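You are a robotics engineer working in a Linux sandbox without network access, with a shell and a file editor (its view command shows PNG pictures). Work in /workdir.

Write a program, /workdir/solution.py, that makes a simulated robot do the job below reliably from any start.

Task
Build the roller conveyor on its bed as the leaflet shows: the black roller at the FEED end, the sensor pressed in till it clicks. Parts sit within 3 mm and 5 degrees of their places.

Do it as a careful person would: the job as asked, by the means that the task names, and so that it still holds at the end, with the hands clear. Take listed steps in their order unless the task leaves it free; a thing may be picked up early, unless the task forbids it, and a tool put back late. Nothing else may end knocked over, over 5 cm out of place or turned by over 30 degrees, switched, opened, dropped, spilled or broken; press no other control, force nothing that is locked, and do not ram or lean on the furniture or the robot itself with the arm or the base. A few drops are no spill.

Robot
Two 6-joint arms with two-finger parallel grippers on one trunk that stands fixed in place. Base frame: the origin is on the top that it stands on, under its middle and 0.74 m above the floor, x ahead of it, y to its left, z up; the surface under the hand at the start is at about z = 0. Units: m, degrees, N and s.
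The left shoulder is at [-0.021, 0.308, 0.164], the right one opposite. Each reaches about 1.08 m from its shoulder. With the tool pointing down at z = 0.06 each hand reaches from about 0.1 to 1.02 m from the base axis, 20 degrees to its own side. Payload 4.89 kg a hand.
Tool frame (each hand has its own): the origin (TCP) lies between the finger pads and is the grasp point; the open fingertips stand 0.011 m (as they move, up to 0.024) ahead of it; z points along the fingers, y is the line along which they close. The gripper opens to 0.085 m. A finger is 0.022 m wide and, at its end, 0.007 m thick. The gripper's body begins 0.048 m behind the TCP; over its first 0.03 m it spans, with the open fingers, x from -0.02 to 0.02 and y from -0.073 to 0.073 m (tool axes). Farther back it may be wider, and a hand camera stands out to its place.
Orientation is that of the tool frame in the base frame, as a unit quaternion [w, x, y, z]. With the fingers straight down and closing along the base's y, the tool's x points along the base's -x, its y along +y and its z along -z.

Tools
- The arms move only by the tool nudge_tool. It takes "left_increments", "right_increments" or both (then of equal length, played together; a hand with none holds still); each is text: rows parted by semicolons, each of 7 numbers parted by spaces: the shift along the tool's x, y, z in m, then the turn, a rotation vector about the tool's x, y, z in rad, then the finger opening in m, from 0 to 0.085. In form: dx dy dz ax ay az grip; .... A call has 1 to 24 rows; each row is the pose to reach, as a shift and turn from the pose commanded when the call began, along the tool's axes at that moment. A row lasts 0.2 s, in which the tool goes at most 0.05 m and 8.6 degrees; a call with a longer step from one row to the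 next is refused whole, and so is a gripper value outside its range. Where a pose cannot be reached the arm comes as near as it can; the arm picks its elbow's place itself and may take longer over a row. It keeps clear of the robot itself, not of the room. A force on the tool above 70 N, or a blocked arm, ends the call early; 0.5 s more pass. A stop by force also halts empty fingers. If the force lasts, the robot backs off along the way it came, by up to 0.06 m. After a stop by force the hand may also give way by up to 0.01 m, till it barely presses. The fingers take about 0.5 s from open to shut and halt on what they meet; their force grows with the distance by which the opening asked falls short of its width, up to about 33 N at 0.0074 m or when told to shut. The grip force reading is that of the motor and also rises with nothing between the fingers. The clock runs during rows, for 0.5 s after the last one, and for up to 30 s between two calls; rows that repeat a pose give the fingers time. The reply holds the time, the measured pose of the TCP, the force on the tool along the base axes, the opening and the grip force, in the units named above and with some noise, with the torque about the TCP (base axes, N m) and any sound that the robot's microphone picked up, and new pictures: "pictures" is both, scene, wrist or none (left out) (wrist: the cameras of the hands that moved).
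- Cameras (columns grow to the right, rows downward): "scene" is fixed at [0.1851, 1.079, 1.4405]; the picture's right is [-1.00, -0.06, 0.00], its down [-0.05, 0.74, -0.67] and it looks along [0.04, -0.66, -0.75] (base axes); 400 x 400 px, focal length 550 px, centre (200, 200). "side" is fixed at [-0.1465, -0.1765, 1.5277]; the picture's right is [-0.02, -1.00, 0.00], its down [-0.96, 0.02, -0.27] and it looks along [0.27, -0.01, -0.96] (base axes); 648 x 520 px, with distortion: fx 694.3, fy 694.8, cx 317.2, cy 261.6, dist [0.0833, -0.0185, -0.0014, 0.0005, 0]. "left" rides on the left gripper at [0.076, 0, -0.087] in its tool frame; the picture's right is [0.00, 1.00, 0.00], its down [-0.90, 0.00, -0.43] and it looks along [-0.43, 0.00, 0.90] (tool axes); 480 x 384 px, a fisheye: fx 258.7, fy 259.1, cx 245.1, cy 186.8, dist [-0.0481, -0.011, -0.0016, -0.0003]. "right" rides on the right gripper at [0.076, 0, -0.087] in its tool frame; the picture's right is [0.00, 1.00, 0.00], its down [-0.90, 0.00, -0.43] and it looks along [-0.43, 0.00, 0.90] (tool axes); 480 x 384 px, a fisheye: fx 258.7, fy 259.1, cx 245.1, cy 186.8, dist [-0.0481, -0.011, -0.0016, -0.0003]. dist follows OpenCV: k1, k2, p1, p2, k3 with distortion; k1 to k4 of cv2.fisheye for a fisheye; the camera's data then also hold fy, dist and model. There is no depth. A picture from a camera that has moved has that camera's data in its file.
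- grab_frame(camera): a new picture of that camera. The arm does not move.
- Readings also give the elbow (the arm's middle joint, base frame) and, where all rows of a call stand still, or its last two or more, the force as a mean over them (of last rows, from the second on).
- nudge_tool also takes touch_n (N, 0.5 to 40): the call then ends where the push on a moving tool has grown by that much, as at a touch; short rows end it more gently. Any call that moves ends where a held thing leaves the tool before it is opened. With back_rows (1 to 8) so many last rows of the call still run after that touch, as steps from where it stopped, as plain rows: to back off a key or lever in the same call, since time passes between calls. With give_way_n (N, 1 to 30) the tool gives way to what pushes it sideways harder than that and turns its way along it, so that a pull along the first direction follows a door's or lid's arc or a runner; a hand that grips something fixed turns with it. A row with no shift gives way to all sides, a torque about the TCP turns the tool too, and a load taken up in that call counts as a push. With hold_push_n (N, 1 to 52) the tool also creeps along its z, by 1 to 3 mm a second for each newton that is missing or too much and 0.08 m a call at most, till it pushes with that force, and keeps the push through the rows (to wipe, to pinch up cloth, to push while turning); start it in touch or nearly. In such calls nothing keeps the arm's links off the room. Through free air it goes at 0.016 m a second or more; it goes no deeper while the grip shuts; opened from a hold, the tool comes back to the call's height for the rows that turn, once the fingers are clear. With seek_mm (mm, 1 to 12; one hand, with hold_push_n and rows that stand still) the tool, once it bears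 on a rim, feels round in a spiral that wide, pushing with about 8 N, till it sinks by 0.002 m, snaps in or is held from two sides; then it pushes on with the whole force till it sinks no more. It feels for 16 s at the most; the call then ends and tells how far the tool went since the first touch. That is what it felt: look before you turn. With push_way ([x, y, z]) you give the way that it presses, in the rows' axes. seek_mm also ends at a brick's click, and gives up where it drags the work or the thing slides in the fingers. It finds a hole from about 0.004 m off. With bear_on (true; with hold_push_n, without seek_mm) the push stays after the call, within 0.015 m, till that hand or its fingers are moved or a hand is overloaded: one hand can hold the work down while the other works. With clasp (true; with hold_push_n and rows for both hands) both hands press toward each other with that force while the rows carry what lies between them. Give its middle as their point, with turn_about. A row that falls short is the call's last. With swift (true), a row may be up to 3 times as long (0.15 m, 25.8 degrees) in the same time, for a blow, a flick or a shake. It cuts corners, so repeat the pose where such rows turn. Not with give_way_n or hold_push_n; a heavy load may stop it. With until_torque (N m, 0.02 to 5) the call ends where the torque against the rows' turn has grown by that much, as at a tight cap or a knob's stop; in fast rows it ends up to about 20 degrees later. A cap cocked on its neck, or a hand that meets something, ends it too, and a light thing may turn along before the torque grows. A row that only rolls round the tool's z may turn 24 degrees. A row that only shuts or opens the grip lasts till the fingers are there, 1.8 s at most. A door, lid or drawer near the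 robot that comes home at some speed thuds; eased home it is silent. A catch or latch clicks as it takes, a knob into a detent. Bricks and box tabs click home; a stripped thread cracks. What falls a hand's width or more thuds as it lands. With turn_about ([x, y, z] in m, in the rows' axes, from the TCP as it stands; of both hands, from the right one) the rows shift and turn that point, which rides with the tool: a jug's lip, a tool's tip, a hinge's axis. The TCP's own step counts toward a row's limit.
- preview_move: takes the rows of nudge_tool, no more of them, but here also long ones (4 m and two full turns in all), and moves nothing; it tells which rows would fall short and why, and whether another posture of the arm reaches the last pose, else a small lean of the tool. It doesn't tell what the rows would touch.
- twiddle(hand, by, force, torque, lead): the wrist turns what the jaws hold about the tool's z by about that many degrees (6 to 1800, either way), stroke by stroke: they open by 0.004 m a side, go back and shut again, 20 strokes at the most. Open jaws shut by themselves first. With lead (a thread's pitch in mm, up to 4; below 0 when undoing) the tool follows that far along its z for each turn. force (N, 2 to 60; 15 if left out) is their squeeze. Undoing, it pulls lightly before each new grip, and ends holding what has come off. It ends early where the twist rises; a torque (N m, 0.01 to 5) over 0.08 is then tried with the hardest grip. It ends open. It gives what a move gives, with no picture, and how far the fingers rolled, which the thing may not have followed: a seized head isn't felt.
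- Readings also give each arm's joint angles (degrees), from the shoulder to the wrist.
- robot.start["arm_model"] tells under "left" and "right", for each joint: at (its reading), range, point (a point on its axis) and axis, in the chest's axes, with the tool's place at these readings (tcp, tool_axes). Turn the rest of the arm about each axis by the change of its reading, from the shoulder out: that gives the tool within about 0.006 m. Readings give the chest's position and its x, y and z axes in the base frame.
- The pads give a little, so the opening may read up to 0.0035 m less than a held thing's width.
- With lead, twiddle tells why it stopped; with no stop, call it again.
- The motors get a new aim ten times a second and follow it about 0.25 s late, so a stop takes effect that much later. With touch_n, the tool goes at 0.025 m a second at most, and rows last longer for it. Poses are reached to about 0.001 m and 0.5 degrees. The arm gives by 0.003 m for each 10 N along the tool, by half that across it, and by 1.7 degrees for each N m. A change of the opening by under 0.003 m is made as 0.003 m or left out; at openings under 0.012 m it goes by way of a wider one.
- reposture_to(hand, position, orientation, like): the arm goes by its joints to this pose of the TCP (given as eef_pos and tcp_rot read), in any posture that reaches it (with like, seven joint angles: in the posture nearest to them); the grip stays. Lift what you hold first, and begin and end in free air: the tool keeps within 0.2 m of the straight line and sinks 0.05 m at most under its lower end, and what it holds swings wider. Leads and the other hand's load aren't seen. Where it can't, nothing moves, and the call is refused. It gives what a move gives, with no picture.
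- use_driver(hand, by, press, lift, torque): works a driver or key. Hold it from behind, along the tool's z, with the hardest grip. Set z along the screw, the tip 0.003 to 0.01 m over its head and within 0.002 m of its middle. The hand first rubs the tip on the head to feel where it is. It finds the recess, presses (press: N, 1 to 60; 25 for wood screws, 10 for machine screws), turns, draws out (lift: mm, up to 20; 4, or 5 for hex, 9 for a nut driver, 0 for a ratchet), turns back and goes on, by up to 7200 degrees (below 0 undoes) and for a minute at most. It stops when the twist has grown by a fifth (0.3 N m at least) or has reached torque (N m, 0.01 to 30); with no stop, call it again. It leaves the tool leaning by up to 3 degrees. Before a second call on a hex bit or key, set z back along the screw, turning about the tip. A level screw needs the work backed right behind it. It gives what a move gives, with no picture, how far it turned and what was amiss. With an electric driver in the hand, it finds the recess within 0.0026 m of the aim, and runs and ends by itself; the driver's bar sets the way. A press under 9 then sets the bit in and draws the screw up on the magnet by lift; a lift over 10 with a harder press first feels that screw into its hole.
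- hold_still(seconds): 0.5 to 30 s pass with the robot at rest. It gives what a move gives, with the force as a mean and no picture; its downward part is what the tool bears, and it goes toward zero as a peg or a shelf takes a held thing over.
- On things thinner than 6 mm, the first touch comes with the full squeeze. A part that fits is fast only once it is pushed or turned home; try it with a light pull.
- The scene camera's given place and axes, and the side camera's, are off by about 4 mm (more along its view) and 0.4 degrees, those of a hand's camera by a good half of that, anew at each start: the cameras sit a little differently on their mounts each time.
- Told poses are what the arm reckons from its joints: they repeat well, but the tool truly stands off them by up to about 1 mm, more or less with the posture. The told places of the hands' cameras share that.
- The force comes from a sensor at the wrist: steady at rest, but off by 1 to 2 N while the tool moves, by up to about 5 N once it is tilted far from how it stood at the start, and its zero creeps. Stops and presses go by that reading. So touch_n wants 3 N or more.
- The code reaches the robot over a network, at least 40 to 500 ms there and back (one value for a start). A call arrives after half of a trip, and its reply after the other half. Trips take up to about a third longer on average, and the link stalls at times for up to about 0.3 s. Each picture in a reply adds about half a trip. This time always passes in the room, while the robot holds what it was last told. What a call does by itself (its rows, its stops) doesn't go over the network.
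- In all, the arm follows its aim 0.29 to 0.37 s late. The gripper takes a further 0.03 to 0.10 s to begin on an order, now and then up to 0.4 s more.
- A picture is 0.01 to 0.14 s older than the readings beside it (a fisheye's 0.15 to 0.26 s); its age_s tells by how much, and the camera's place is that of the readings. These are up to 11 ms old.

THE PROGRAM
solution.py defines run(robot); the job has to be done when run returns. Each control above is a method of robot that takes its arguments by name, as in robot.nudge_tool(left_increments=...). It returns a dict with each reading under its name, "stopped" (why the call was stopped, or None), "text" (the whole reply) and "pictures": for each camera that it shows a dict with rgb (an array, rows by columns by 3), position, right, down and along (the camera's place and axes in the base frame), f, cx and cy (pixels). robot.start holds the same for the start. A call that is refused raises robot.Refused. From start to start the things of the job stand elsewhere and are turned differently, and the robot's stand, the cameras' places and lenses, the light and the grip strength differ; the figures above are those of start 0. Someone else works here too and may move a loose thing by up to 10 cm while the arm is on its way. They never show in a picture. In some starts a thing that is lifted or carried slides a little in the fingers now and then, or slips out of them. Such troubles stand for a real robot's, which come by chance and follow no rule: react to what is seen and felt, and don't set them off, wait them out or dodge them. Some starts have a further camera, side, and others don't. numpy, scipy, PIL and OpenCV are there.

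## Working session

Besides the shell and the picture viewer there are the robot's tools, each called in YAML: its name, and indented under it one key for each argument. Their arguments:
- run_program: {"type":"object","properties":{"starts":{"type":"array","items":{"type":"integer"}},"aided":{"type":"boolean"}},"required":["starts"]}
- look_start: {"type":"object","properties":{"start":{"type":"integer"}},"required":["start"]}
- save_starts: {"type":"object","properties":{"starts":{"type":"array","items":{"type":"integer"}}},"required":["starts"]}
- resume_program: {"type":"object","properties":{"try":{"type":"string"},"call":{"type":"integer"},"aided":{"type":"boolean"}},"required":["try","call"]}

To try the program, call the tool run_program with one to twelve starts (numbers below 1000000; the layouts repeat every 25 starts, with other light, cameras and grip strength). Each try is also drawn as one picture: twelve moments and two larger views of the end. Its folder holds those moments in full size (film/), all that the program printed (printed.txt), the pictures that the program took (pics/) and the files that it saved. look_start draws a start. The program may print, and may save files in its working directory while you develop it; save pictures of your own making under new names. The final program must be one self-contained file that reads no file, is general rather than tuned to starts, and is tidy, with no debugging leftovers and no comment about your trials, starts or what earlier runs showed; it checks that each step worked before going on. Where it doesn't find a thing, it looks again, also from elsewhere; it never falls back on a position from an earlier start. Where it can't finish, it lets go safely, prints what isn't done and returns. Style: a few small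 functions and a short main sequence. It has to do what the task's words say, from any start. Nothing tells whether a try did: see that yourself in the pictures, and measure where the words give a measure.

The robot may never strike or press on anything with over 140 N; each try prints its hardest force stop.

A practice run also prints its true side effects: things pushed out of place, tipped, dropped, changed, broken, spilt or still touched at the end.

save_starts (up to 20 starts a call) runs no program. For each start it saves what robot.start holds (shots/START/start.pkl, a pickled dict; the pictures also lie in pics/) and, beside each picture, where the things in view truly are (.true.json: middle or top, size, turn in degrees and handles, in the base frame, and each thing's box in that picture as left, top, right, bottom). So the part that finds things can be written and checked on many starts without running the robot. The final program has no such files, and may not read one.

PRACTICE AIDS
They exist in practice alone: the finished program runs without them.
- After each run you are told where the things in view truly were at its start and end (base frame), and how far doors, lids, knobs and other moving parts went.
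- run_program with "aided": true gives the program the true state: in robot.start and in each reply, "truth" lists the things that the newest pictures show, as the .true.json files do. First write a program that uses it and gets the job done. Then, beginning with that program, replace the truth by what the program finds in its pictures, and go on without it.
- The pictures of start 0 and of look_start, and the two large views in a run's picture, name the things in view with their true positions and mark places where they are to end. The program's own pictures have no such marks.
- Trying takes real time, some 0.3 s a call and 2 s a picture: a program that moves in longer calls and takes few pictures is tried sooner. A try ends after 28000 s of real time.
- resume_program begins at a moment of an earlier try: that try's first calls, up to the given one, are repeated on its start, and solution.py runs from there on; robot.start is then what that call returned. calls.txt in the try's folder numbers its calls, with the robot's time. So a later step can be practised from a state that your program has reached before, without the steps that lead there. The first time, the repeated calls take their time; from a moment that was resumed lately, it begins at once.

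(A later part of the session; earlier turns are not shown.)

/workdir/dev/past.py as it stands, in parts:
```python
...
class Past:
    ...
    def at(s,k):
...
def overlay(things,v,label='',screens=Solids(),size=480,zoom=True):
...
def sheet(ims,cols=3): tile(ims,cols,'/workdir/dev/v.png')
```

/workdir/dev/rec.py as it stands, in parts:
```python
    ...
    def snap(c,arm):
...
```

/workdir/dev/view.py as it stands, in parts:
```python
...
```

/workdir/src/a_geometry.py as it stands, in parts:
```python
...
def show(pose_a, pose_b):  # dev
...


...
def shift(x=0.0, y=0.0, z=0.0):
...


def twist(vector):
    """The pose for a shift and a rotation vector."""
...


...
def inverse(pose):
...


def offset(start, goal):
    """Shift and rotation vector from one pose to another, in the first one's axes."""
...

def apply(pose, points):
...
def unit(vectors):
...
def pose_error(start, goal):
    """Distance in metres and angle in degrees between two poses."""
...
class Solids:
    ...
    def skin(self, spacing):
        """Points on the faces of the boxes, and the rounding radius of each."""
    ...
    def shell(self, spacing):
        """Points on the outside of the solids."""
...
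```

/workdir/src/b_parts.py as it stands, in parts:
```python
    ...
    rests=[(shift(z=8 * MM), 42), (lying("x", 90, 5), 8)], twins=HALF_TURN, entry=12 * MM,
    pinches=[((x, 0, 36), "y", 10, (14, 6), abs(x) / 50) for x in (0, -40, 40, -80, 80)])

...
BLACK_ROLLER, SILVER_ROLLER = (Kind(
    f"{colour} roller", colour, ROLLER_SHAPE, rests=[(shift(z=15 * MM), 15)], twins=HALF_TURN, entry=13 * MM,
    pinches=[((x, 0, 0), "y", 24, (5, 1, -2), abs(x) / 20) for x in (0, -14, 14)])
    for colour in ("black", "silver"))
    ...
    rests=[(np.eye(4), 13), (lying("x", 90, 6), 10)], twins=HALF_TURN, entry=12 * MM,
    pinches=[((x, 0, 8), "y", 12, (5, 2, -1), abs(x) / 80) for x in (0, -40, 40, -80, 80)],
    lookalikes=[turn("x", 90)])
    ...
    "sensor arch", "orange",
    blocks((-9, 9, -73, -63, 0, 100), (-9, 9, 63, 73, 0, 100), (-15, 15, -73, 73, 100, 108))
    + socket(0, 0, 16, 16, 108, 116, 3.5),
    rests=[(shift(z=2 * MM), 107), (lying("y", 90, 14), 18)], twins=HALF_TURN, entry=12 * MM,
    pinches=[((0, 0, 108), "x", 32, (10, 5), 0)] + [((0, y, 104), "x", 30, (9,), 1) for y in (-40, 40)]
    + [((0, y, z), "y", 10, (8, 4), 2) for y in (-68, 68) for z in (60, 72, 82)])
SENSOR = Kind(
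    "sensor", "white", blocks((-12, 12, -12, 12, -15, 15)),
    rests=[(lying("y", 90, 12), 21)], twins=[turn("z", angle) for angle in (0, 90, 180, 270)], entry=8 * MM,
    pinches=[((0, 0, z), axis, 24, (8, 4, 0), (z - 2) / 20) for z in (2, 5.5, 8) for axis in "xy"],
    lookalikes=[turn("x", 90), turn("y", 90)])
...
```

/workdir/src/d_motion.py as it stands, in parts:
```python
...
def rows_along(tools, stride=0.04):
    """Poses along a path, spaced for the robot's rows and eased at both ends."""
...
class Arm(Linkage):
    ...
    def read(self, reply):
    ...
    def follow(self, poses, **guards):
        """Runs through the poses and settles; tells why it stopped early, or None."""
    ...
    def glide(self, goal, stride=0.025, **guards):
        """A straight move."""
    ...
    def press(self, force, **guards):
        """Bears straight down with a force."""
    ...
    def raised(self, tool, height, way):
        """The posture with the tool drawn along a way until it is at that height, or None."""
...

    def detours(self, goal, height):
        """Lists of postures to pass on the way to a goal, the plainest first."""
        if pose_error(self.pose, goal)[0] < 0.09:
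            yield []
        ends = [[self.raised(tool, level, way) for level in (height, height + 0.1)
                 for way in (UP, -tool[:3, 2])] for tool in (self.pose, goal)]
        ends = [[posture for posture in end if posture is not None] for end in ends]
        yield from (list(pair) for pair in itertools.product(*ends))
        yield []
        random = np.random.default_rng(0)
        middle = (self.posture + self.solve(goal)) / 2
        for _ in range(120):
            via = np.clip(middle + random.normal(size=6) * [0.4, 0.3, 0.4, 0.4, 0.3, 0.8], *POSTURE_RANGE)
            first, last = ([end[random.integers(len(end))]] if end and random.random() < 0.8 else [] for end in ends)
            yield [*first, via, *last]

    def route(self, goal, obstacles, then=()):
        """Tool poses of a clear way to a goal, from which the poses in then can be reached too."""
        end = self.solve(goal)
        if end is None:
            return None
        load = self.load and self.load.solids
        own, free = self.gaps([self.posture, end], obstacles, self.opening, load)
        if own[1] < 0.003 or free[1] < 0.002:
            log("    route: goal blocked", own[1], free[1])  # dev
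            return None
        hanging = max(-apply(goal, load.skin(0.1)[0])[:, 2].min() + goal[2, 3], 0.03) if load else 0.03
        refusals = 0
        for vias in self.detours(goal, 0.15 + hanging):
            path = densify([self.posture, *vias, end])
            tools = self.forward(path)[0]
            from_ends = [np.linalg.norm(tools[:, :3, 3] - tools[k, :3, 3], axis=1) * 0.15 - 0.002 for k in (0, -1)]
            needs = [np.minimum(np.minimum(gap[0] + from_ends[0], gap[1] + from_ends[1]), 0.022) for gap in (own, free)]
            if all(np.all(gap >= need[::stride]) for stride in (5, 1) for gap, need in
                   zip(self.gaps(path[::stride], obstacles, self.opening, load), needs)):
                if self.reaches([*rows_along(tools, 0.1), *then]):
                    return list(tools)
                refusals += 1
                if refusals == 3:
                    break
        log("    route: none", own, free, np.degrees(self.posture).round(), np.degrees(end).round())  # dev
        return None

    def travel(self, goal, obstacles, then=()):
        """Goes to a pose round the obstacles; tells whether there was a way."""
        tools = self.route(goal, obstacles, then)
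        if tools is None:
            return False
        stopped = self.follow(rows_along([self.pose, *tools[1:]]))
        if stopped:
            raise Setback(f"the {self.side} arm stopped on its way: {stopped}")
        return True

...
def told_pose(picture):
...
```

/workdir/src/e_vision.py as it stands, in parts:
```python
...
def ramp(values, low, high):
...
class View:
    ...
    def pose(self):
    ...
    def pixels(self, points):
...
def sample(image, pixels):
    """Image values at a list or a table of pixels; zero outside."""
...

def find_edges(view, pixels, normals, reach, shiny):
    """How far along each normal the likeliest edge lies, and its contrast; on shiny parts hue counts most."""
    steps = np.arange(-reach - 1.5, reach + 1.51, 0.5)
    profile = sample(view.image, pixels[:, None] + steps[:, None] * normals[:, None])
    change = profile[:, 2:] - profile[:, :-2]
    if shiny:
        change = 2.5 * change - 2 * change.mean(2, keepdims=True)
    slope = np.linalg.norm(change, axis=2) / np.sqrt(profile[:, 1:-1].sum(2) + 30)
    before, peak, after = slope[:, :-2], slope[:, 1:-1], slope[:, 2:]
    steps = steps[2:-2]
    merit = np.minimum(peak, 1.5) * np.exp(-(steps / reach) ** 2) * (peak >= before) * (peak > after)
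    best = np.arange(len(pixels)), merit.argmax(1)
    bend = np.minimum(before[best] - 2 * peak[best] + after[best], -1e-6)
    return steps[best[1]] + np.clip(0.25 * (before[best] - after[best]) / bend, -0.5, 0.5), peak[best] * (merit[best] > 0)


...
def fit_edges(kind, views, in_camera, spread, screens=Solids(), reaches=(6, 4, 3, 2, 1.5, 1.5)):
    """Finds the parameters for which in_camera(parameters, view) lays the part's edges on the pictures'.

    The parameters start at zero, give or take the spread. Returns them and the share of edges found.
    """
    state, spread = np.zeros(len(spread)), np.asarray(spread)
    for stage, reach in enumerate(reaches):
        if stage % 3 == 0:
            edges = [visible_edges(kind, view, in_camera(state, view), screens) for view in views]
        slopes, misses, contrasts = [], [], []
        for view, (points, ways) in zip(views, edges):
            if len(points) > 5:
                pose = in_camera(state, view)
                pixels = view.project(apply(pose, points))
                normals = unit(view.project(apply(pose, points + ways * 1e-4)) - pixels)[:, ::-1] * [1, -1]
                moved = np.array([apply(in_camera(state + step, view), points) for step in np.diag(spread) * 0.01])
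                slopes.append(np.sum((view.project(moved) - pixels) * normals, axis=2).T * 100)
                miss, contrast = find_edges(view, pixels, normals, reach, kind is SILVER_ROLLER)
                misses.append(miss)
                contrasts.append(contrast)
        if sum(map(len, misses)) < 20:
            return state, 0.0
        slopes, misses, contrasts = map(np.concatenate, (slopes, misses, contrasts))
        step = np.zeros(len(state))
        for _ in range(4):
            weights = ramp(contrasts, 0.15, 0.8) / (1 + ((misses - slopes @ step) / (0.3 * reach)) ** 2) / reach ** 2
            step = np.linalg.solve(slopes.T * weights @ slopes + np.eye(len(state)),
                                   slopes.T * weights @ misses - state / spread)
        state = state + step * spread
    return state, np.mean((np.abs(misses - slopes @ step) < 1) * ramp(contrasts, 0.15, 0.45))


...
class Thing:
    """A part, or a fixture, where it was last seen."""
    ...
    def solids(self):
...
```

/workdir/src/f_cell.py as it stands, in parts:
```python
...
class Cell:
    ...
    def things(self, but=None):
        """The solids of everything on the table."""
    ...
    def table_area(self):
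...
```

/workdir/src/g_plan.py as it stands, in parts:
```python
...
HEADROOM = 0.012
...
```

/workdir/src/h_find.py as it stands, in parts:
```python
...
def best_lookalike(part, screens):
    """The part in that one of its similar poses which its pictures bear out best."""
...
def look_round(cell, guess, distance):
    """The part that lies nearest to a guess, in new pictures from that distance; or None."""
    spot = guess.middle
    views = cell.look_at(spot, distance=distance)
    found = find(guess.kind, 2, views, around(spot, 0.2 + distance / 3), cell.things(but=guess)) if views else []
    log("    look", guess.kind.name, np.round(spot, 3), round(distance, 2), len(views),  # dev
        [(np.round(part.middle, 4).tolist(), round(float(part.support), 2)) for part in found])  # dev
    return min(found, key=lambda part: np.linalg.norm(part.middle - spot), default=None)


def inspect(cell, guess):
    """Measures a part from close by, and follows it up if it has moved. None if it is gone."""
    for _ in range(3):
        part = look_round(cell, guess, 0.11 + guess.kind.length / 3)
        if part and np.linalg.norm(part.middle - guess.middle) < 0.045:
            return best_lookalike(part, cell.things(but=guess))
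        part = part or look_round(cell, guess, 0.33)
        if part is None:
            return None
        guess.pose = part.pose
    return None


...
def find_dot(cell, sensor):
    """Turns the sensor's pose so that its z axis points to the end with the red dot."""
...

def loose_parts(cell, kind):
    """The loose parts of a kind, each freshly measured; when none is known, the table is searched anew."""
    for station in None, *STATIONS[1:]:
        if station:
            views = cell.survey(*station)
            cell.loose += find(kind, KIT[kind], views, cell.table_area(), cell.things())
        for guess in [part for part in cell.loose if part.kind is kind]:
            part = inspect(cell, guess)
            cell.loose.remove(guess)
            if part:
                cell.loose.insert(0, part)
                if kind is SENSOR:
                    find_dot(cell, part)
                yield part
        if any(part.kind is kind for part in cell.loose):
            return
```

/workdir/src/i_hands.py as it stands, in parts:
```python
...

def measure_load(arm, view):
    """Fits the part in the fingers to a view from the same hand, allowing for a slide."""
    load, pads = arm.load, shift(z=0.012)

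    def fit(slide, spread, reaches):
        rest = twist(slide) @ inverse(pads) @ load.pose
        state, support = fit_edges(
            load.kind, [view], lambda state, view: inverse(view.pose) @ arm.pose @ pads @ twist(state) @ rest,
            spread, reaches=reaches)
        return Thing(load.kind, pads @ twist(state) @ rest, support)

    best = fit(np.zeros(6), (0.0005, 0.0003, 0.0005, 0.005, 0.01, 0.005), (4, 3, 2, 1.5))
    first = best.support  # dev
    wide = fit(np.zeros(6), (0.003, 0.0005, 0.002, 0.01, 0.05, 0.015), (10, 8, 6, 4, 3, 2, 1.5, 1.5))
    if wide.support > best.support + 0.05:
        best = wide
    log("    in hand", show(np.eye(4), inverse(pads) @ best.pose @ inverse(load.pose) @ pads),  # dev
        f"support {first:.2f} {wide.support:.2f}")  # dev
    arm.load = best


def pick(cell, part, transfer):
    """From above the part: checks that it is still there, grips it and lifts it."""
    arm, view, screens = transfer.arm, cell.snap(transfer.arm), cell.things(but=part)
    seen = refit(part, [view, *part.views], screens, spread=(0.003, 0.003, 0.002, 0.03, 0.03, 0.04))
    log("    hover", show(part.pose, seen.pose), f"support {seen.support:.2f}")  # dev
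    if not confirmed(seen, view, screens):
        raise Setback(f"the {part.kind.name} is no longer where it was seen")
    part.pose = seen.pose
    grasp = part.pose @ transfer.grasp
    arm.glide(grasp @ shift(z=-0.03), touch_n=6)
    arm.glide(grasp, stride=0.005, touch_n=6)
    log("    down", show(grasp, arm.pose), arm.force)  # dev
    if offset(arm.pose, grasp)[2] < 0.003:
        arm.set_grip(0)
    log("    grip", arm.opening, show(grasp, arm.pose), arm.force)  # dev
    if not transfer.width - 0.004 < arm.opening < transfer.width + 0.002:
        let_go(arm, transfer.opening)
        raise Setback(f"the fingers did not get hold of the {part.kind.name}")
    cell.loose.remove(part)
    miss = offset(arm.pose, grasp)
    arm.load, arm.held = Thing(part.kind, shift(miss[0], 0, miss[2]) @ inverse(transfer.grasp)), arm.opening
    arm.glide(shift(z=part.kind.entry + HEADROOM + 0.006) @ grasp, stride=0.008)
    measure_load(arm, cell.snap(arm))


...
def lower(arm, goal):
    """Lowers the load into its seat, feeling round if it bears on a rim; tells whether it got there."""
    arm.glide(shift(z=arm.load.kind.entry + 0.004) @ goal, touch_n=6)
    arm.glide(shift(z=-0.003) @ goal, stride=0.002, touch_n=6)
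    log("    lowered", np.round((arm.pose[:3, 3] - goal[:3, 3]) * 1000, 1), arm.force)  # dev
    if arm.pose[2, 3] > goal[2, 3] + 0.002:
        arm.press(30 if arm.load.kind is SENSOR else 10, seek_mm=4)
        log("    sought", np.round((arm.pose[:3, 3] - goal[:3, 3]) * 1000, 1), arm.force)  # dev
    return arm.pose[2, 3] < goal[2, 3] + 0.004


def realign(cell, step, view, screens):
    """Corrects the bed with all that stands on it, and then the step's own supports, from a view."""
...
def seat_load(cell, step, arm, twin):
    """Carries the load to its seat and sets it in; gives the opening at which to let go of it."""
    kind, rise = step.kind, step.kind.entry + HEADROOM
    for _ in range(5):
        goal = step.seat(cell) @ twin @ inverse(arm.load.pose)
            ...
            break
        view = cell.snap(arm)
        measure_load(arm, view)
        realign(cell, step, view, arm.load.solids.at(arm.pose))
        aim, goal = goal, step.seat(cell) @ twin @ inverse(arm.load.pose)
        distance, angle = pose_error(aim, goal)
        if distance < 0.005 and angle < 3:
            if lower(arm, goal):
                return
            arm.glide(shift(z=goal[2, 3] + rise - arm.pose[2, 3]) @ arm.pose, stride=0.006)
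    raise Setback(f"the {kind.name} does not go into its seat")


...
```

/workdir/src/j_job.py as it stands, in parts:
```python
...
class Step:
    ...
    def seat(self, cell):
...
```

```bash
cd /workdir; python3 - <<'E'
def sub(p,*pairs):
    p='/workdir/src/'+p; s=open(p).read()
    for a,b in pairs:
        assert s.count(a)==1,(p,a,s.count(a))
        s=s.replace(a,b)
    open(p,'w').write(s)
sub('e_vision.py',
('''    state, spread = np.zeros(len(spread)), np.asarray(spread)
''','''    state, spread, shiny = np.zeros(len(spread)), np.asarray(spread), kind is SILVER_ROLLER
'''),
("        slopes, misses, contrasts = [], [], []\n","        slopes, misses, contrasts, telling = [], [], [], []\n"),
("reach, kind is SILVER_ROLLER)\n","reach, shiny)\n"),
("                contrasts.append(contrast)\n","                contrasts.append(contrast)\n                telling.append(np.where(shiny & (np.abs(points[:, 0]) < 0.032), 0.1, 1))\n"),
("slopes, misses, contrasts = map(np.concatenate, (slopes, misses, contrasts))","slopes, misses, contrasts, telling = map(np.concatenate, (slopes, misses, contrasts, telling))"),
("np.mean((np.abs(misses - slopes @ step) < 1) * ramp(contrasts, 0.15, 0.45))","np.average((np.abs(misses - slopes @ step) < 1) * ramp(contrasts, 0.15, 0.45), weights=telling)"),
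("Returns them and the share of edges found.\n","Returns them and the share of edges found;\n    of a shiny roller the ends count most, as any strip of bare table can look like its sides.\n"))
sub('b_parts.py',('''"y", 10, (14, 6), abs(x) / 50)''','''"y", 10, (24, 14, 6), abs(x) / 30)'''),
('''(5, 2, -1), abs(x) / 80)''','''(5, 2, -1), abs(x) / 30)'''))
sub('d_motion.py',
('''    def detours(self, goal, height):
        """Lists of postures to pass on the way to a goal, the plainest first."""
        if pose_error(self.pose, goal)[0] < 0.09:
            yield []
        ends = [[self.raised(tool, level, way) for level in (height, height + 0.1)
                 for way in (UP, -tool[:3, 2])] for tool in (self.pose, goal)]
        ends = [[posture for posture in end if posture is not None] for end in ends]
        yield from (list(pair) for pair in itertools.product(*ends))
''','''    def detours(self, goal, heights):
        """Lists of postures to pass on the way to a goal, the lowest and plainest first."""
        if pose_error(self.pose, goal)[0] < 0.09:
            yield []
        ends = [[self.raised(tool, height, way) for height in heights for way in (UP, -tool[:3, 2])]
                for tool in (self.pose, goal)]
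        ends = [[posture for posture in end if posture is not None] for end in ends]
        pairs = sorted(itertools.product(*map(enumerate, ends)), key=lambda pair: pair[0][0] + pair[1][0])
        yield from ([first, last] for (_, first), (_, last) in pairs)
'''),
('''        hanging = max(-apply(goal, load.skin(0.1)[0])[:, 2].min() + goal[2, 3], 0.03) if load else 0.03
        refusals = 0
        for vias in self.detours(goal, 0.15 + hanging):''','''        heights, refusals = np.array([0.18, 0.28]), 0
        if load:
            hanging = max(tool[2, 3] - apply(tool, self.load.solids.shell(0.1))[:, 2].min() for tool in (self.pose, goal))
            heights = np.array([0.075, 0.11, 0.15, 0.25]) + max(hanging, 0.025)
        for vias in self.detours(goal, heights):'''),
('''np.linalg.norm(tools[:, :3, 3] - tools[k, :3, 3], axis=1) * 0.15 - 0.002''','''np.linalg.norm(tools[:, :2, 3] - tools[k, :2, 3], axis=1) * 0.25 - 0.004'''),
('''        stopped = self.follow(rows_along([self.pose, *tools[1:]]))''','''        stopped = self.follow(rows_along([self.pose, *tools[1:]], 0.028 if self.load else 0.04))'''),
("own[1] < 0.003 or free[1] < 0.002:","own[1] < 0.003 or free[1] < 0.004:"),
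)
s=open('/workdir/src/i_hands.py').read()
a=s.index('def measure_load'); b=s.index('def pick')
s=s[:a]+'''SLIDE = 0.025


def fit_load(load, view, slide, spread, reaches):
    """The load, in the tool's axes, fitted to a view from the same hand after a slide between the pads."""
    pads = shift(z=0.012)
    rest = twist(slide) @ inverse(pads) @ load.pose
    state, support = fit_edges(
        load.kind, [view], lambda state, view: inverse(view.pose) @ view.arm.pose @ pads @ twist(state) @ rest,
        np.multiply(spread, (1, 0.25, 1, 4, 15, 6)), reaches=reaches)
    return Thing(load.kind, pads @ twist(state) @ rest, support)


def measure_load(arm):
    """Takes a picture of the load and finds where it sits in the fingers now."""
    view, load = arm.snap(), arm.load
    fall = unit(-arm.pose[2, :3] * [1, 0, 1])
    fits = [fit_load(load, view, [*fall * drop * MM, 0, np.radians(pitch), 0], 0.002, (5, 3, 2))
            for drop in range(-6, 37, 3) for pitch in (0, -4, 4, -8, 8)]
    fits = [fit_load(fit, view, np.zeros(6), 0.002, (3, 2, 1.5, 1.5))
            for fit in sorted(fits, key=lambda fit: -fit.support)[:5]]
    still = fit_load(load, view, np.zeros(6), 0.0005, (4, 3, 2, 1.5))
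    arm.load = max(still, *fits, key=lambda fit: fit.support + 0.06 * (fit is still))
    log("    in hand", show(np.eye(4), shift(z=-0.012) @ arm.load.pose @ inverse(load.pose) @ shift(z=0.012)),  # dev
        f"support {still.support:.2f} {max(fit.support for fit in fits):.2f}")  # dev
    return view


'''.replace("def measure_load(arm):","def measure_load(cell, arm):").replace("arm.snap()","cell.snap(arm)")+s[b:]
open('/workdir/src/i_hands.py','w').write(s)
sub('i_hands.py',
("    measure_load(arm, cell.snap(arm))\n","    measure_load(cell, arm)\n"),
('''    arm.glide(shift(z=arm.load.kind.entry + 0.004) @ goal, touch_n=6)
    arm.glide(shift(z=-0.003) @ goal, stride=0.002, touch_n=6)
    log("    lowered", np.round((arm.pose[:3, 3] - goal[:3, 3]) * 1000, 1), arm.force)  # dev
    if arm.pose[2, 3] > goal[2, 3] + 0.002:
        arm.press(30 if arm.load.kind is SENSOR else 10, seek_mm=4)
        log("    sought", np.round((arm.pose[:3, 3] - goal[:3, 3]) * 1000, 1), arm.force)  # dev
    return arm.pose[2, 3] < goal[2, 3] + 0.004
''','''    kind = arm.load.kind
    arm.glide(shift(z=kind.entry + HEADROOM + SLIDE) @ goal)
    if not arm.glide(shift(z=kind.entry + 0.004) @ goal, stride=0.004, touch_n=6):
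        arm.glide(shift(z=-0.003) @ goal, stride=0.002, touch_n=6)
    log("    lowered", np.round((arm.pose[:3, 3] - goal[:3, 3]) * 1000, 1), arm.force)  # dev
    if arm.pose[2, 3] > goal[2, 3] + 0.002:
        arm.press(10)
        log("    pressed", np.round((arm.pose[:3, 3] - goal[:3, 3]) * 1000, 1), arm.force)  # dev
    if arm.pose[2, 3] > goal[2, 3] + 0.004 or kind is SENSOR:
        arm.press(32 if kind is SENSOR else 10, seek_mm=4)
        log("    sought", np.round((arm.pose[:3, 3] - goal[:3, 3]) * 1000, 1), arm.force)  # dev
    return arm.pose[2, 3] < goal[2, 3] + 0.004
'''),
("step.kind.entry + HEADROOM\n","step.kind.entry + HEADROOM + SLIDE\n"),
('''        view = cell.snap(arm)
        measure_load(arm, view)
        realign(cell, step, view, arm.load.solids.at(arm.pose))
        aim, goal = goal, step.seat(cell) @ twin @ inverse(arm.load.pose)
        distance, angle = pose_error(aim, goal)
        if distance < 0.005 and angle < 3:
            if lower(arm, goal):
                return
            arm.glide(shift(z=goal[2, 3] + rise - arm.pose[2, 3]) @ arm.pose, stride=0.006)
''','''        view = measure_load(cell, arm)
        realign(cell, step, view, arm.load.solids.at(arm.pose))
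        goal = step.seat(cell) @ twin @ inverse(arm.load.pose)
        if lower(arm, goal):
            return
        arm.glide(shift(z=goal[2, 3] + rise - arm.pose[2, 3]) @ arm.pose, stride=0.006)
'''))
s=open('/workdir/src/h_find.py').read()
a=s.index('def loose_parts')
s=s[:a]+'''def search_spots(cell, start):
    """Spots all over the table, the nearest to a start first."""
    x0, x1, y0, y1 = cell.table_area()
    spots = itertools.product(np.linspace(x0 + 0.15, x1 - 0.17, 3), np.linspace(y0 + 0.17, y1 - 0.1, 6), [0])
    return sorted(spots, key=lambda spot: np.linalg.norm(spot - start))


def loose_parts(cell, kind):
    """The loose parts of a kind, each freshly measured; when none is known, the table is searched."""
    guesses = [part for part in cell.loose if part.kind is kind]
    spots = search_spots(cell, (guesses or [cell.bed])[0].middle)
    while guesses or spots and not any(part.kind is kind for part in cell.loose):
        if not guesses:
            guesses = look_round(cell, Thing(kind, shift(*spots.pop(0))), 0.27)
            cell.loose += guesses
            continue
        guess = guesses.pop(0)
        part = inspect(cell, guess)
        cell.loose.remove(guess)
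        if part:
            cell.loose.insert(0, part)
            if kind is SENSOR:
                find_dot(cell, part)
            yield part
'''
open('/workdir/src/h_find.py','w').write(s)
sub('h_find.py',
('''"""The part that lies nearest to a guess, in new pictures from that distance; or None."""''','''"""The parts of a guess's kind that new pictures from that distance show, the nearest to it first."""'''),
("    return min(found, key=lambda part: np.linalg.norm(part.middle - spot), default=None)","    return sorted(found, key=lambda part: np.linalg.norm(part.middle - spot))"),
('''        part = look_round(cell, guess, 0.11 + guess.kind.length / 3)
        if part and np.linalg.norm(part.middle - guess.middle) < 0.045:
            return best_lookalike(part, cell.things(but=guess))
        part = part or look_round(cell, guess, 0.33)
        if part is None:
            return None
        guess.pose = part.pose
''','''        found = look_round(cell, guess, 0.11 + guess.kind.length / 3)
        if found and np.linalg.norm(found[0].middle - guess.middle) < 0.045:
            cell.loose += found[1:]
            return best_lookalike(found[0], cell.things(but=guess))
        found = found or look_round(cell, guess, 0.3)
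        if not found:
            return None
        guess.pose = found[0].pose
'''))
E
cat > dev/sub.py <<'E'
def sub(p,*pairs):
    p='/workdir/src/'+p; s=open(p).read()
    for a,b in pairs:
        assert s.count(a)==1,(p,a,s.count(a))
        s=s.replace(a,b)
    open(p,'w').write(s)
def between(p,first,last,new):
    """replace from the text first up to (not including) the text last (None: the end)"""
    p='/workdir/src/'+p; s=open(p).read()
    a=s.index(first); b=len(s) if last is None else s.index(last,a+1)
    open(p,'w').write(s[:a]+new+s[b:])
E
cd dev; cat > t12.py <<'E'
# in-hand measure on all recorded loads
from past import *
import i_hands
for run in sys.argv[1:]:
    P=Past(run)
    for k in P.keys:
        d=P.S[k]
        if d['arms'][d['side']][2]:
            c,arm,v=P.at(k); c.snap=lambda a:v; print(k,arm.load.kind.name[:8],end=''); measure_load(c,arm)
E
python3 t12.py 016_start0 016_start17
```

```text
73 side fra    in hand [1.4, -0.4, 20.2, -0.2, 0.3, -0.1] support 0.21 0.95
101 side fra    in hand [0.3, -0.0, -0.0, -0.0, 0.2, -0.1] support 0.95 0.97
104 side fra    in hand [0.3, -0.1, -0.1, -0.0, 0.1, -0.2] support 0.93 0.97
127 side fra    in hand [0.8, -0.2, -0.5, -0.0, 1.1, -0.2] support 0.76 0.91
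131 side fra    in hand [1.0, -0.1, 6.0, 0.0, 0.4, 0.2] support 0.51 0.93
138 side fra    in hand [1.4, -0.7, 4.2, -0.1, -1.7, -0.5] support 0.26 0.92
145 side fra    in hand [1.5, -0.7, 3.8, -0.2, 1.6, -0.4] support 0.24 0.98
152 side fra    in hand [1.0, -0.7, 3.8, -0.1, 0.5, -0.5] support 0.18 0.96
177 black ro    in hand [-0.9, -0.3, 0.5, 0.1, 1.0, -0.0] support 0.80 0.86
180 black ro    in hand [-0.5, -0.4, 0.1, 0.1, -0.0, -0.2] support 0.77 0.86
200 silver r    in hand [-0.6, -0.3, -1.0, 0.0, 1.2, -0.1] support 0.58 0.82
203 silver r    in hand [-0.3, -0.2, 1.8, 0.0, -2.6, 0.0] support 0.65 0.76
227 silver r    in hand [0.2, -0.5, 1.0, 0.1, -2.1, 0.1] support 0.61 0.81
230 silver r    in hand [-0.1, 0.0, 0.0, -0.0, 0.1, 0.0] support 0.75 0.79
254 silver r    in hand [-0.0, -0.5, 1.1, 0.1, -1.6, -0.2] support 0.53 0.79
257 silver r    in hand [0.1, -0.1, 0.7, 0.0, -1.5, 0.0] support 0.71 0.78
282 silver r    in hand [-0.3, -0.3, -1.6, 0.0, 1.5, -0.1] support 0.56 0.64
286 silver r    in hand [1.2, -0.8, -1.4, 0.0, 0.9, -0.6] support 0.44 0.76
403 silver r    in hand [-0.6, -0.1, -0.2, 0.0, 2.2, -0.1] support 0.55 0.80
407 silver r    in hand [0.1, 0.1, -1.1, -0.0, -0.7, -0.1] support 0.68 0.75
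430 guide ra    in hand [1.3, -0.4, -4.8, -0.0, -0.8, 0.1] support 0.91 1.00
434 guide ra    in hand [-0.0, 0.0, 0.0, -0.0, -0.1, 0.0] support 0.98 1.00
455 guide ra    in hand [0.1, -0.2, -4.4, -0.0, -1.0, -0.0] support 0.94 1.00
459 guide ra    in hand [0.0, 0.0, 0.1, 0.0, -0.1, 0.1] support 0.98 1.00
480 end stop    in hand [-1.2, -0.2, 0.6, 0.0, -0.1, -0.2] support 0.89 1.00
483 end stop    in hand [0.7, -0.7, -0.5, -0.0, 0.6, -0.6] support 0.22 0.98
508 sensor a    in hand [0.4, -0.5, -4.8, -0.0, 0.2, -0.2] support 0.50 0.76
70 side fra    in hand [0.2, -0.2, 4.1, 0.0, 3.1, -0.2] support 0.86 0.92
74 side fra    in hand [0.4, -0.0, 4.4, -0.0, 1.4, 0.1] support 0.67 0.91
95 side fra    in hand [-0.5, -0.1, 0.1, -0.0, 0.1, -0.2] support 0.90 0.92
99 side fra    in hand [1.2, -0.2, 7.0, -0.0, 3.5, 0.0] support 0.77 0.86
125 black ro    in hand [-1.2, -0.4, 0.9, 0.1, 1.3, -0.2] support 0.48 0.77
129 black ro    in hand [0.6, -0.5, 0.8, 0.1, -0.6, -0.4] support 0.39 0.70
151 silver r    in hand [-0.3, 0.5, 0.1, -0.1, 1.6, 0.2] support 0.47 0.84
154 silver r    in hand [-0.2, 0.3, 1.8, -0.0, -3.2, -0.1] support 0.68 0.82
174 silver r    in hand [0.1, 0.5, 1.8, -0.1, -1.0, -0.2] support 0.32 0.59
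177 silver r    in hand [-0.4, 0.3, -0.9, -0.1, 3.2, 0.3] support 0.64 0.74
200 silver r    in hand [-0.5, -0.2, -0.2, 0.0, 2.6, -0.1] support 0.50 0.70
204 silver r    in hand [0.6, -0.5, -1.1, 0.0, 2.9, -0.4] support 0.56 0.69
229 silver r    in hand [-0.6, -0.4, 0.4, 0.0, 1.1, -0.2] support 0.53 0.83
233 silver r    in hand [0.5, 0.0, 2.2, -0.0, -3.2, 0.1] support 0.52 0.69
255 silver r    in hand [-0.1, 0.0, 0.1, -0.0, -0.0, 0.0] support 0.58 0.62
259 silver r    in hand [-0.8, 0.7, 1.2, -0.1, -1.1, 0.4] support 0.50 0.71
281 guide ra    in hand [-0.5, -0.4, -3.4, -0.0, -3.5, 0.1] support 0.83 0.97
284 guide ra    in hand [0.2, -0.6, -4.5, -0.0, -2.7, -0.3] support 0.24 0.93
291 guide ra    in hand [0.0, -0.5, -4.5, -0.0, -3.0, -0.1] support 0.71 0.91
298 guide ra    in hand [-0.9, -0.5, -4.1, 0.1, -3.9, -0.7] support 0.13 0.95
305 guide ra    in hand [-0.1, -0.1, -0.1, 0.0, -0.0, -0.3] support 0.92 0.95
312 guide ra    in hand [0.1, -0.7, -0.3, -0.1, 0.2, 0.5] support 0.78 0.93
336 guide ra    in hand [-0.1, 0.4, -6.1, 0.0, -3.3, 0.2] support 0.76 1.00
339 guide ra    in hand [0.1, 0.2, -4.5, 0.0, -1.2, -0.1] support 0.93 1.00
360 end stop    in hand [-2.6, 0.4, 1.5, -0.3, 1.0, 0.4] support 0.49 0.96
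363 end stop    in hand [0.0, -0.0, -0.2, 0.0, -0.0, -0.0] support 0.94 0.97
384 sensor a    in hand [0.5, 0.5, -4.6, -0.0, -0.2, -0.3] support 0.50 0.78
```

```bash
cd /workdir/dev; cat > t13.py <<'E'
from past import *
import e_vision
def fe(gamma):
    def find_edges(view, pixels, normals, reach, shiny):
        steps = np.arange(-reach - 1.5, reach + 1.51, 0.5)
        profile = sample(view.lin, pixels[:, None] + steps[:, None] * normals[:, None])
        change = profile[:, 2:] - profile[:, :-2]
        slope = np.linalg.norm(change, axis=2) / np.sqrt(profile.mean(1,keepdims=True).sum(2) + 30 if gamma[1] else profile[:, 1:-1].sum(2) + 30)
        before, peak, after = slope[:, :-2], slope[:, 1:-1], slope[:, 2:]
        steps = steps[2:-2]
        merit = np.minimum(peak, 1.5) * np.exp(-(steps / reach) ** 2) * (peak >= before) * (peak > after)
        best = np.arange(len(pixels)), merit.argmax(1)
        bend = np.minimum(before[best] - 2 * peak[best] + after[best], -1e-6)
        return steps[best[1]] + np.clip(0.25 * (before[best] - after[best]) / bend, -0.5, 0.5), peak[best] * (merit[best] > 0)
    return find_edges
ims=[]
for run,ks in (('016_start0',(101,104,127,430,434,455,459,480,508)),('016_start17',(70,74,95,99,281,284,336,339,360,384))):
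    P=Past(run)
    for k in ks:
        c,arm,v=P.at(k); rgb=np.float32(P.calls[k-1][2]['pictures'][arm.side]['rgb']); out=[]
        v.told=told_pose(P.calls[k-1][2]['pictures'][arm.side])
        for g in (1,0),(1,1),(2.2,1):
            v.lin=cv2.GaussianBlur((rgb/255)**g[0]*255,(0,0),0.7); e_vision.find_edges=fe(g)
            s,sup=fit_edges(arm.load.kind,[v],lambda s,v:inverse(v.pose)@arm.pose@twist(s)@arm.load.pose,(.004,.002,.01,.001,.001,.02),reaches=(4,3,2,1.5,1.5,1.5))
            out.append((round(s[2]*1000,1).item(),round(float(sup),2)))
        print(k,arm.load.kind.name,out)
        if k in(434,459,508,284,339,384): ims.append(overlay([Thing(arm.load.kind,arm.pose@arm.load.pose)],v))
sheet(ims)
E
python3 t13.py
```

```text
101 side frame [(0.0, 0.97), (0.1, 0.96), (-0.0, 0.97)]
104 side frame [(-0.3, 0.97), (-0.3, 0.95), (-0.4, 0.96)]
127 side frame [(-1.0, 0.77), (-0.9, 0.88), (-0.4, 0.81)]
430 guide rail [(-3.1, 1.0), (-2.3, 1.0), (-1.3, 1.0)]
434 guide rail [(1.6, 1.0), (2.8, 1.0), (4.3, 1.0)]
455 guide rail [(-2.8, 1.0), (-2.5, 1.0), (-1.6, 1.0)]
459 guide rail [(0.6, 1.0), (1.7, 1.0), (2.8, 1.0)]
480 end stop [(1.4, 0.95), (0.4, 1.0), (0.2, 1.0)]
508 sensor arch [(0.9, 0.64), (1.0, 0.63), (0.8, 0.63)]
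70 side frame [(0.1, 0.9), (0.2, 0.93), (0.5, 0.95)]
74 side frame [(1.5, 0.76), (1.8, 0.78), (2.1, 0.86)]
95 side frame [(-0.6, 0.56), (-0.3, 0.6), (-0.3, 0.6)]
99 side frame [(1.3, 0.79), (1.6, 0.74), (1.5, 0.76)]
281 guide rail [(1.6, 0.89), (2.3, 0.92), (3.0, 0.9)]
284 guide rail [(-0.5, 0.87), (0.7, 0.91), (3.4, 0.88)]
336 guide rail [(-1.9, 1.0), (-1.4, 1.0), (-0.5, 1.0)]
339 guide rail [(-2.6, 1.0), (-1.4, 1.0), (-0.0, 1.0)]
360 end stop [(2.1, 0.9), (1.5, 0.98), (0.6, 0.94)]
384 sensor arch [(0.1, 0.55), (0.1, 0.57), (0.1, 0.55)]
```

View /workdir/dev/v.png

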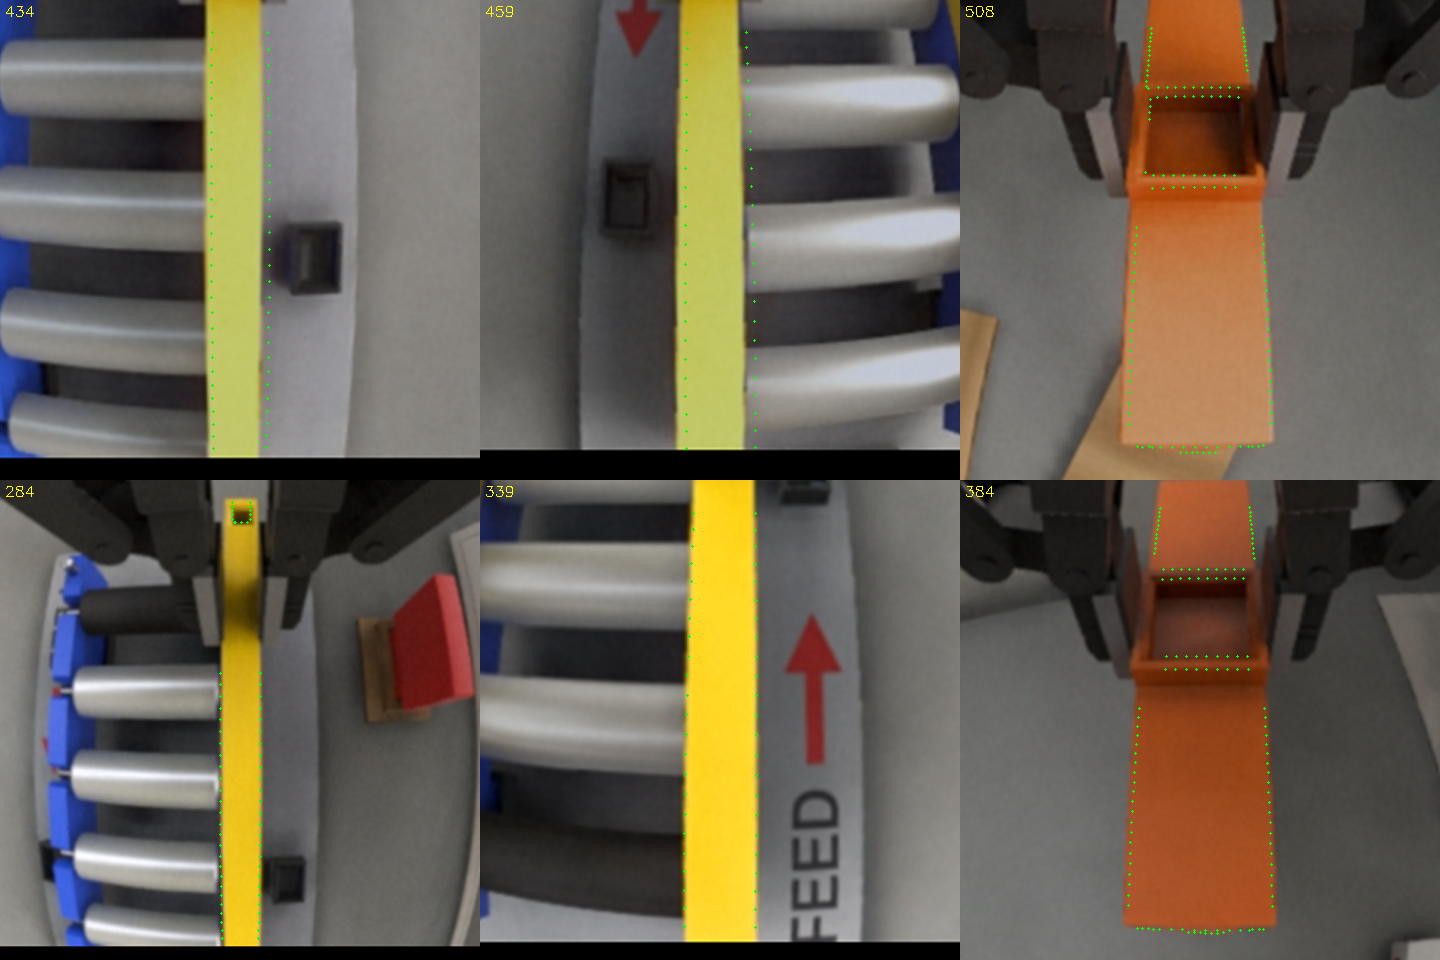

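```bash
cd /workdir/dev; python3 - <<'E'
from sub import *
sub('b_parts.py',("(-15, 15, -73, 73, 100, 108))","(-16, 16, -73, 73, 100, 108))"),('''"x", 30, (9,), 1)''','''"x", 32, (9,), 1)'''))
between('i_hands.py','def fit_load','def pick','''PADS = shift(z=0.012)


def fit_load(load, view, slide, spread, reaches):
    """The load, in the tool's axes, fitted to a view from the same hand after a slide between the pads."""
    rest = twist(slide) @ inverse(PADS) @ load.pose
    state, support = fit_edges(
        load.kind, [view], lambda state, view: inverse(view.pose) @ view.arm.pose @ PADS @ twist(state) @ rest,
        (spread, 0.0004, spread, 0.005, 0.01, 0.008), reaches=reaches)
    return Thing(load.kind, PADS @ twist(state) @ rest, support)


def measure_load(cell, arm):
    """Finds, in a new picture, where the load sits in the fingers; the less change that takes, the likelier."""
    view, load = cell.snap(arm), arm.load
    fall = unit(-arm.pose[2, :3] * [1, 0, 1])

    def merit(fit):
        slide = offset(PADS, fit.pose @ inverse(load.pose) @ PADS)
        return (fit.support - 0.05 * ramp(np.linalg.norm(slide[:3]), 0.0005, 0.003)
                - 0.1 * ramp(abs(slide[4]), 0.01, 0.05) - 0.1 * ramp(-slide[:3] @ fall, 0.001, 0.004))

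    fits = [fit_load(load, view, [*fall * drop * MM, 0, np.radians(pitch), 0], 0.002, (5, 3, 2))
            for drop in range(-6, 43, 3) for pitch in (0, -3, 3, -7, 7)]
    fits = [fit_load(fit, view, np.zeros(6), 0.001, (3, 2, 1.5)) for fit in sorted(fits, key=merit)[-5:]]
    arm.load = max(fit_load(load, view, np.zeros(6), 0.0005, (4, 3, 2, 1.5)), *fits, key=merit)
    log("    in hand", show(PADS, arm.load.pose @ inverse(load.pose) @ PADS),  # dev
        f"support {arm.load.support:.2f} best {max(fit.support for fit in fits):.2f}")  # dev
    return view


''')
sub('i_hands.py',("SLIDE = 0.025\n\n\nPADS","SLIDE = 0.025\nPADS"),("    return arm.pose[2, 3] < goal[2, 3] + 0.004\n","    return arm.pose[2, 3] < goal[2, 3] + kind.entry - 0.004\n"))
E
python3 t12.py 016_start0 016_start17 | grep -v roller
```

```text
73 side fra    in hand [1.4, -0.4, 20.3, -0.0, 0.2, -0.1] support 0.94 best 0.94
101 side fra    in hand [0.4, -0.2, -0.1, -0.0, 0.3, -0.0] support 0.97 best 0.97
104 side fra    in hand [0.4, -0.2, -0.2, -0.0, 0.3, -0.1] support 0.97 best 0.97
127 side fra    in hand [0.8, -0.2, -0.7, -0.0, 0.8, -0.2] support 0.91 best 0.91
131 side fra    in hand [1.0, -0.1, 6.0, -0.0, 0.3, 0.2] support 0.97 best 0.97
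138 side fra    in hand [1.0, -0.7, 4.5, -0.1, -2.6, -0.5] support 0.84 best 0.84
145 side fra    in hand [0.8, -0.7, 4.6, -0.1, 0.1, -0.4] support 0.84 best 0.84
152 side fra    in hand [1.0, -0.7, 3.7, -0.1, 0.3, -0.5] support 0.94 best 0.94
177 black ro    in hand [-0.7, -0.3, 0.1, 0.0, 0.3, -0.1] support 0.87 best 0.87
180 black ro    in hand [-0.3, -0.3, -0.2, 0.0, 0.0, -0.2] support 0.86 best 0.86
200 silver r    in hand [-0.7, -0.3, -1.1, 0.0, 0.5, -0.1] support 0.78 best 0.78
203 silver r    in hand [-0.4, -0.3, 0.9, 0.0, -0.2, -0.1] support 0.71 best 0.76
227 silver r    in hand [0.1, -0.4, -0.2, 0.0, 0.2, -0.1] support 0.70 best 0.74
230 silver r    in hand [-0.3, -0.0, 0.4, -0.0, 0.0, 0.2] support 0.76 best 0.76
254 silver r    in hand [0.1, -0.3, -0.6, 0.0, 0.5, -0.2] support 0.73 best 0.73
257 silver r    in hand [-0.2, -0.2, -0.3, 0.0, 0.3, -0.1] support 0.83 best 0.83
282 silver r    in hand [-0.1, -0.2, -0.2, 0.0, -0.2, -0.1] support 0.59 best 0.63
286 silver r    in hand [0.8, -0.6, -0.5, 0.0, 0.0, -0.3] support 0.65 best 0.67
403 silver r    in hand [-0.9, -0.2, 0.4, 0.0, 2.6, 0.1] support 0.77 best 0.77
407 silver r    in hand [0.4, -0.0, -1.6, -0.0, -0.2, -0.1] support 0.73 best 0.73
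430 guide ra    in hand [0.0, -0.2, -0.1, 0.0, 0.2, -0.0] support 0.98 best 1.00
434 guide ra    in hand [-0.1, -0.1, 0.5, -0.0, -0.2, 0.1] support 1.00 best 1.00
455 guide ra    in hand [-0.0, -0.2, -0.1, 0.0, 0.2, -0.0] support 1.00 best 1.00
459 guide ra    in hand [0.0, 0.1, 0.1, 0.0, -0.1, 0.1] support 1.00 best 1.00
480 end stop    in hand [-1.1, -0.3, 0.5, 0.0, -0.1, -0.2] support 1.00 best 1.00
483 end stop    in hand [0.7, -0.8, -0.4, 0.0, 0.3, -0.5] support 0.97 best 0.97
508 sensor a    in hand [0.2, -0.6, 1.2, 0.0, 0.3, -0.1] support 0.90 best 0.90
70 side fra    in hand [-0.4, -0.2, 0.6, -0.0, 0.5, -0.2] support 0.94 best 0.94
74 side fra    in hand [-0.1, -0.1, 0.9, -0.0, -0.5, 0.1] support 0.79 best 0.91
95 side fra    in hand [-0.6, -0.3, 0.4, -0.0, 0.4, -0.2] support 0.89 best 0.94
99 side fra    in hand [-0.0, -0.2, 1.0, -0.0, -0.4, 0.0] support 0.81 best 0.84
125 black ro    in hand [-1.2, -0.4, 1.3, 0.0, 0.3, -0.1] support 0.75 best 0.75
129 black ro    in hand [0.4, -0.5, 1.2, 0.1, -0.1, -0.3] support 0.69 best 0.69
151 silver r    in hand [-0.4, 0.5, 0.6, -0.0, 0.3, 0.2] support 0.73 best 0.75
154 silver r    in hand [-0.2, 0.3, 1.6, -0.0, -3.1, -0.0] support 0.81 best 0.81
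174 silver r    in hand [0.3, 0.4, 1.4, -0.0, -0.1, 0.1] support 0.50 best 0.55
177 silver r    in hand [0.1, 0.2, -0.1, -0.0, 0.1, 0.2] support 0.69 best 0.73
200 silver r    in hand [-0.8, -0.2, 0.7, 0.0, 2.9, -0.1] support 0.69 best 0.69
204 silver r    in hand [0.1, -0.3, 1.3, 0.0, -0.3, -0.0] support 0.66 best 0.67
229 silver r    in hand [-0.7, -0.3, 0.5, 0.0, 0.6, -0.2] support 0.84 best 0.84
233 silver r    in hand [0.7, 0.0, 1.9, 0.0, -3.1, 0.1] support 0.69 best 0.69
255 silver r    in hand [-0.5, 0.2, 0.7, -0.0, -0.3, 0.1] support 0.59 best 0.59
259 silver r    in hand [0.1, 0.3, -0.0, -0.0, -0.2, 0.1] support 0.59 best 0.57
281 guide ra    in hand [-0.2, -0.4, 1.0, -0.0, -0.2, 0.1] support 0.89 best 0.90
284 guide ra    in hand [0.1, -0.5, 0.1, 0.0, 0.2, -0.3] support 0.86 best 0.87
291 guide ra    in hand [0.0, -0.4, -0.0, 0.0, 0.1, -0.1] support 0.83 best 0.86
298 guide ra    in hand [-0.7, -0.5, 0.0, 0.1, -0.2, -0.7] support 0.93 best 0.93
305 guide ra    in hand [-0.1, -0.4, -0.1, 0.0, -0.0, -0.2] support 0.90 best 0.91
312 guide ra    in hand [0.1, -0.6, -0.1, -0.0, 0.0, 0.3] support 0.90 best 0.91
336 guide ra    in hand [-0.0, 0.4, -0.1, -0.0, 0.2, 0.2] support 0.98 best 1.00
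339 guide ra    in hand [-0.0, 0.2, -1.4, -0.0, 0.2, -0.1] support 1.00 best 1.00
360 end stop    in hand [-2.0, 0.4, 1.3, -0.2, 0.2, 0.3] support 0.98 best 0.98
363 end stop    in hand [0.0, -0.1, -0.2, 0.0, -0.0, -0.1] support 0.93 best 0.97
384 sensor a    in hand [-0.1, 0.6, 1.6, -0.0, 0.1, -0.3] support 0.88 best 0.88
```

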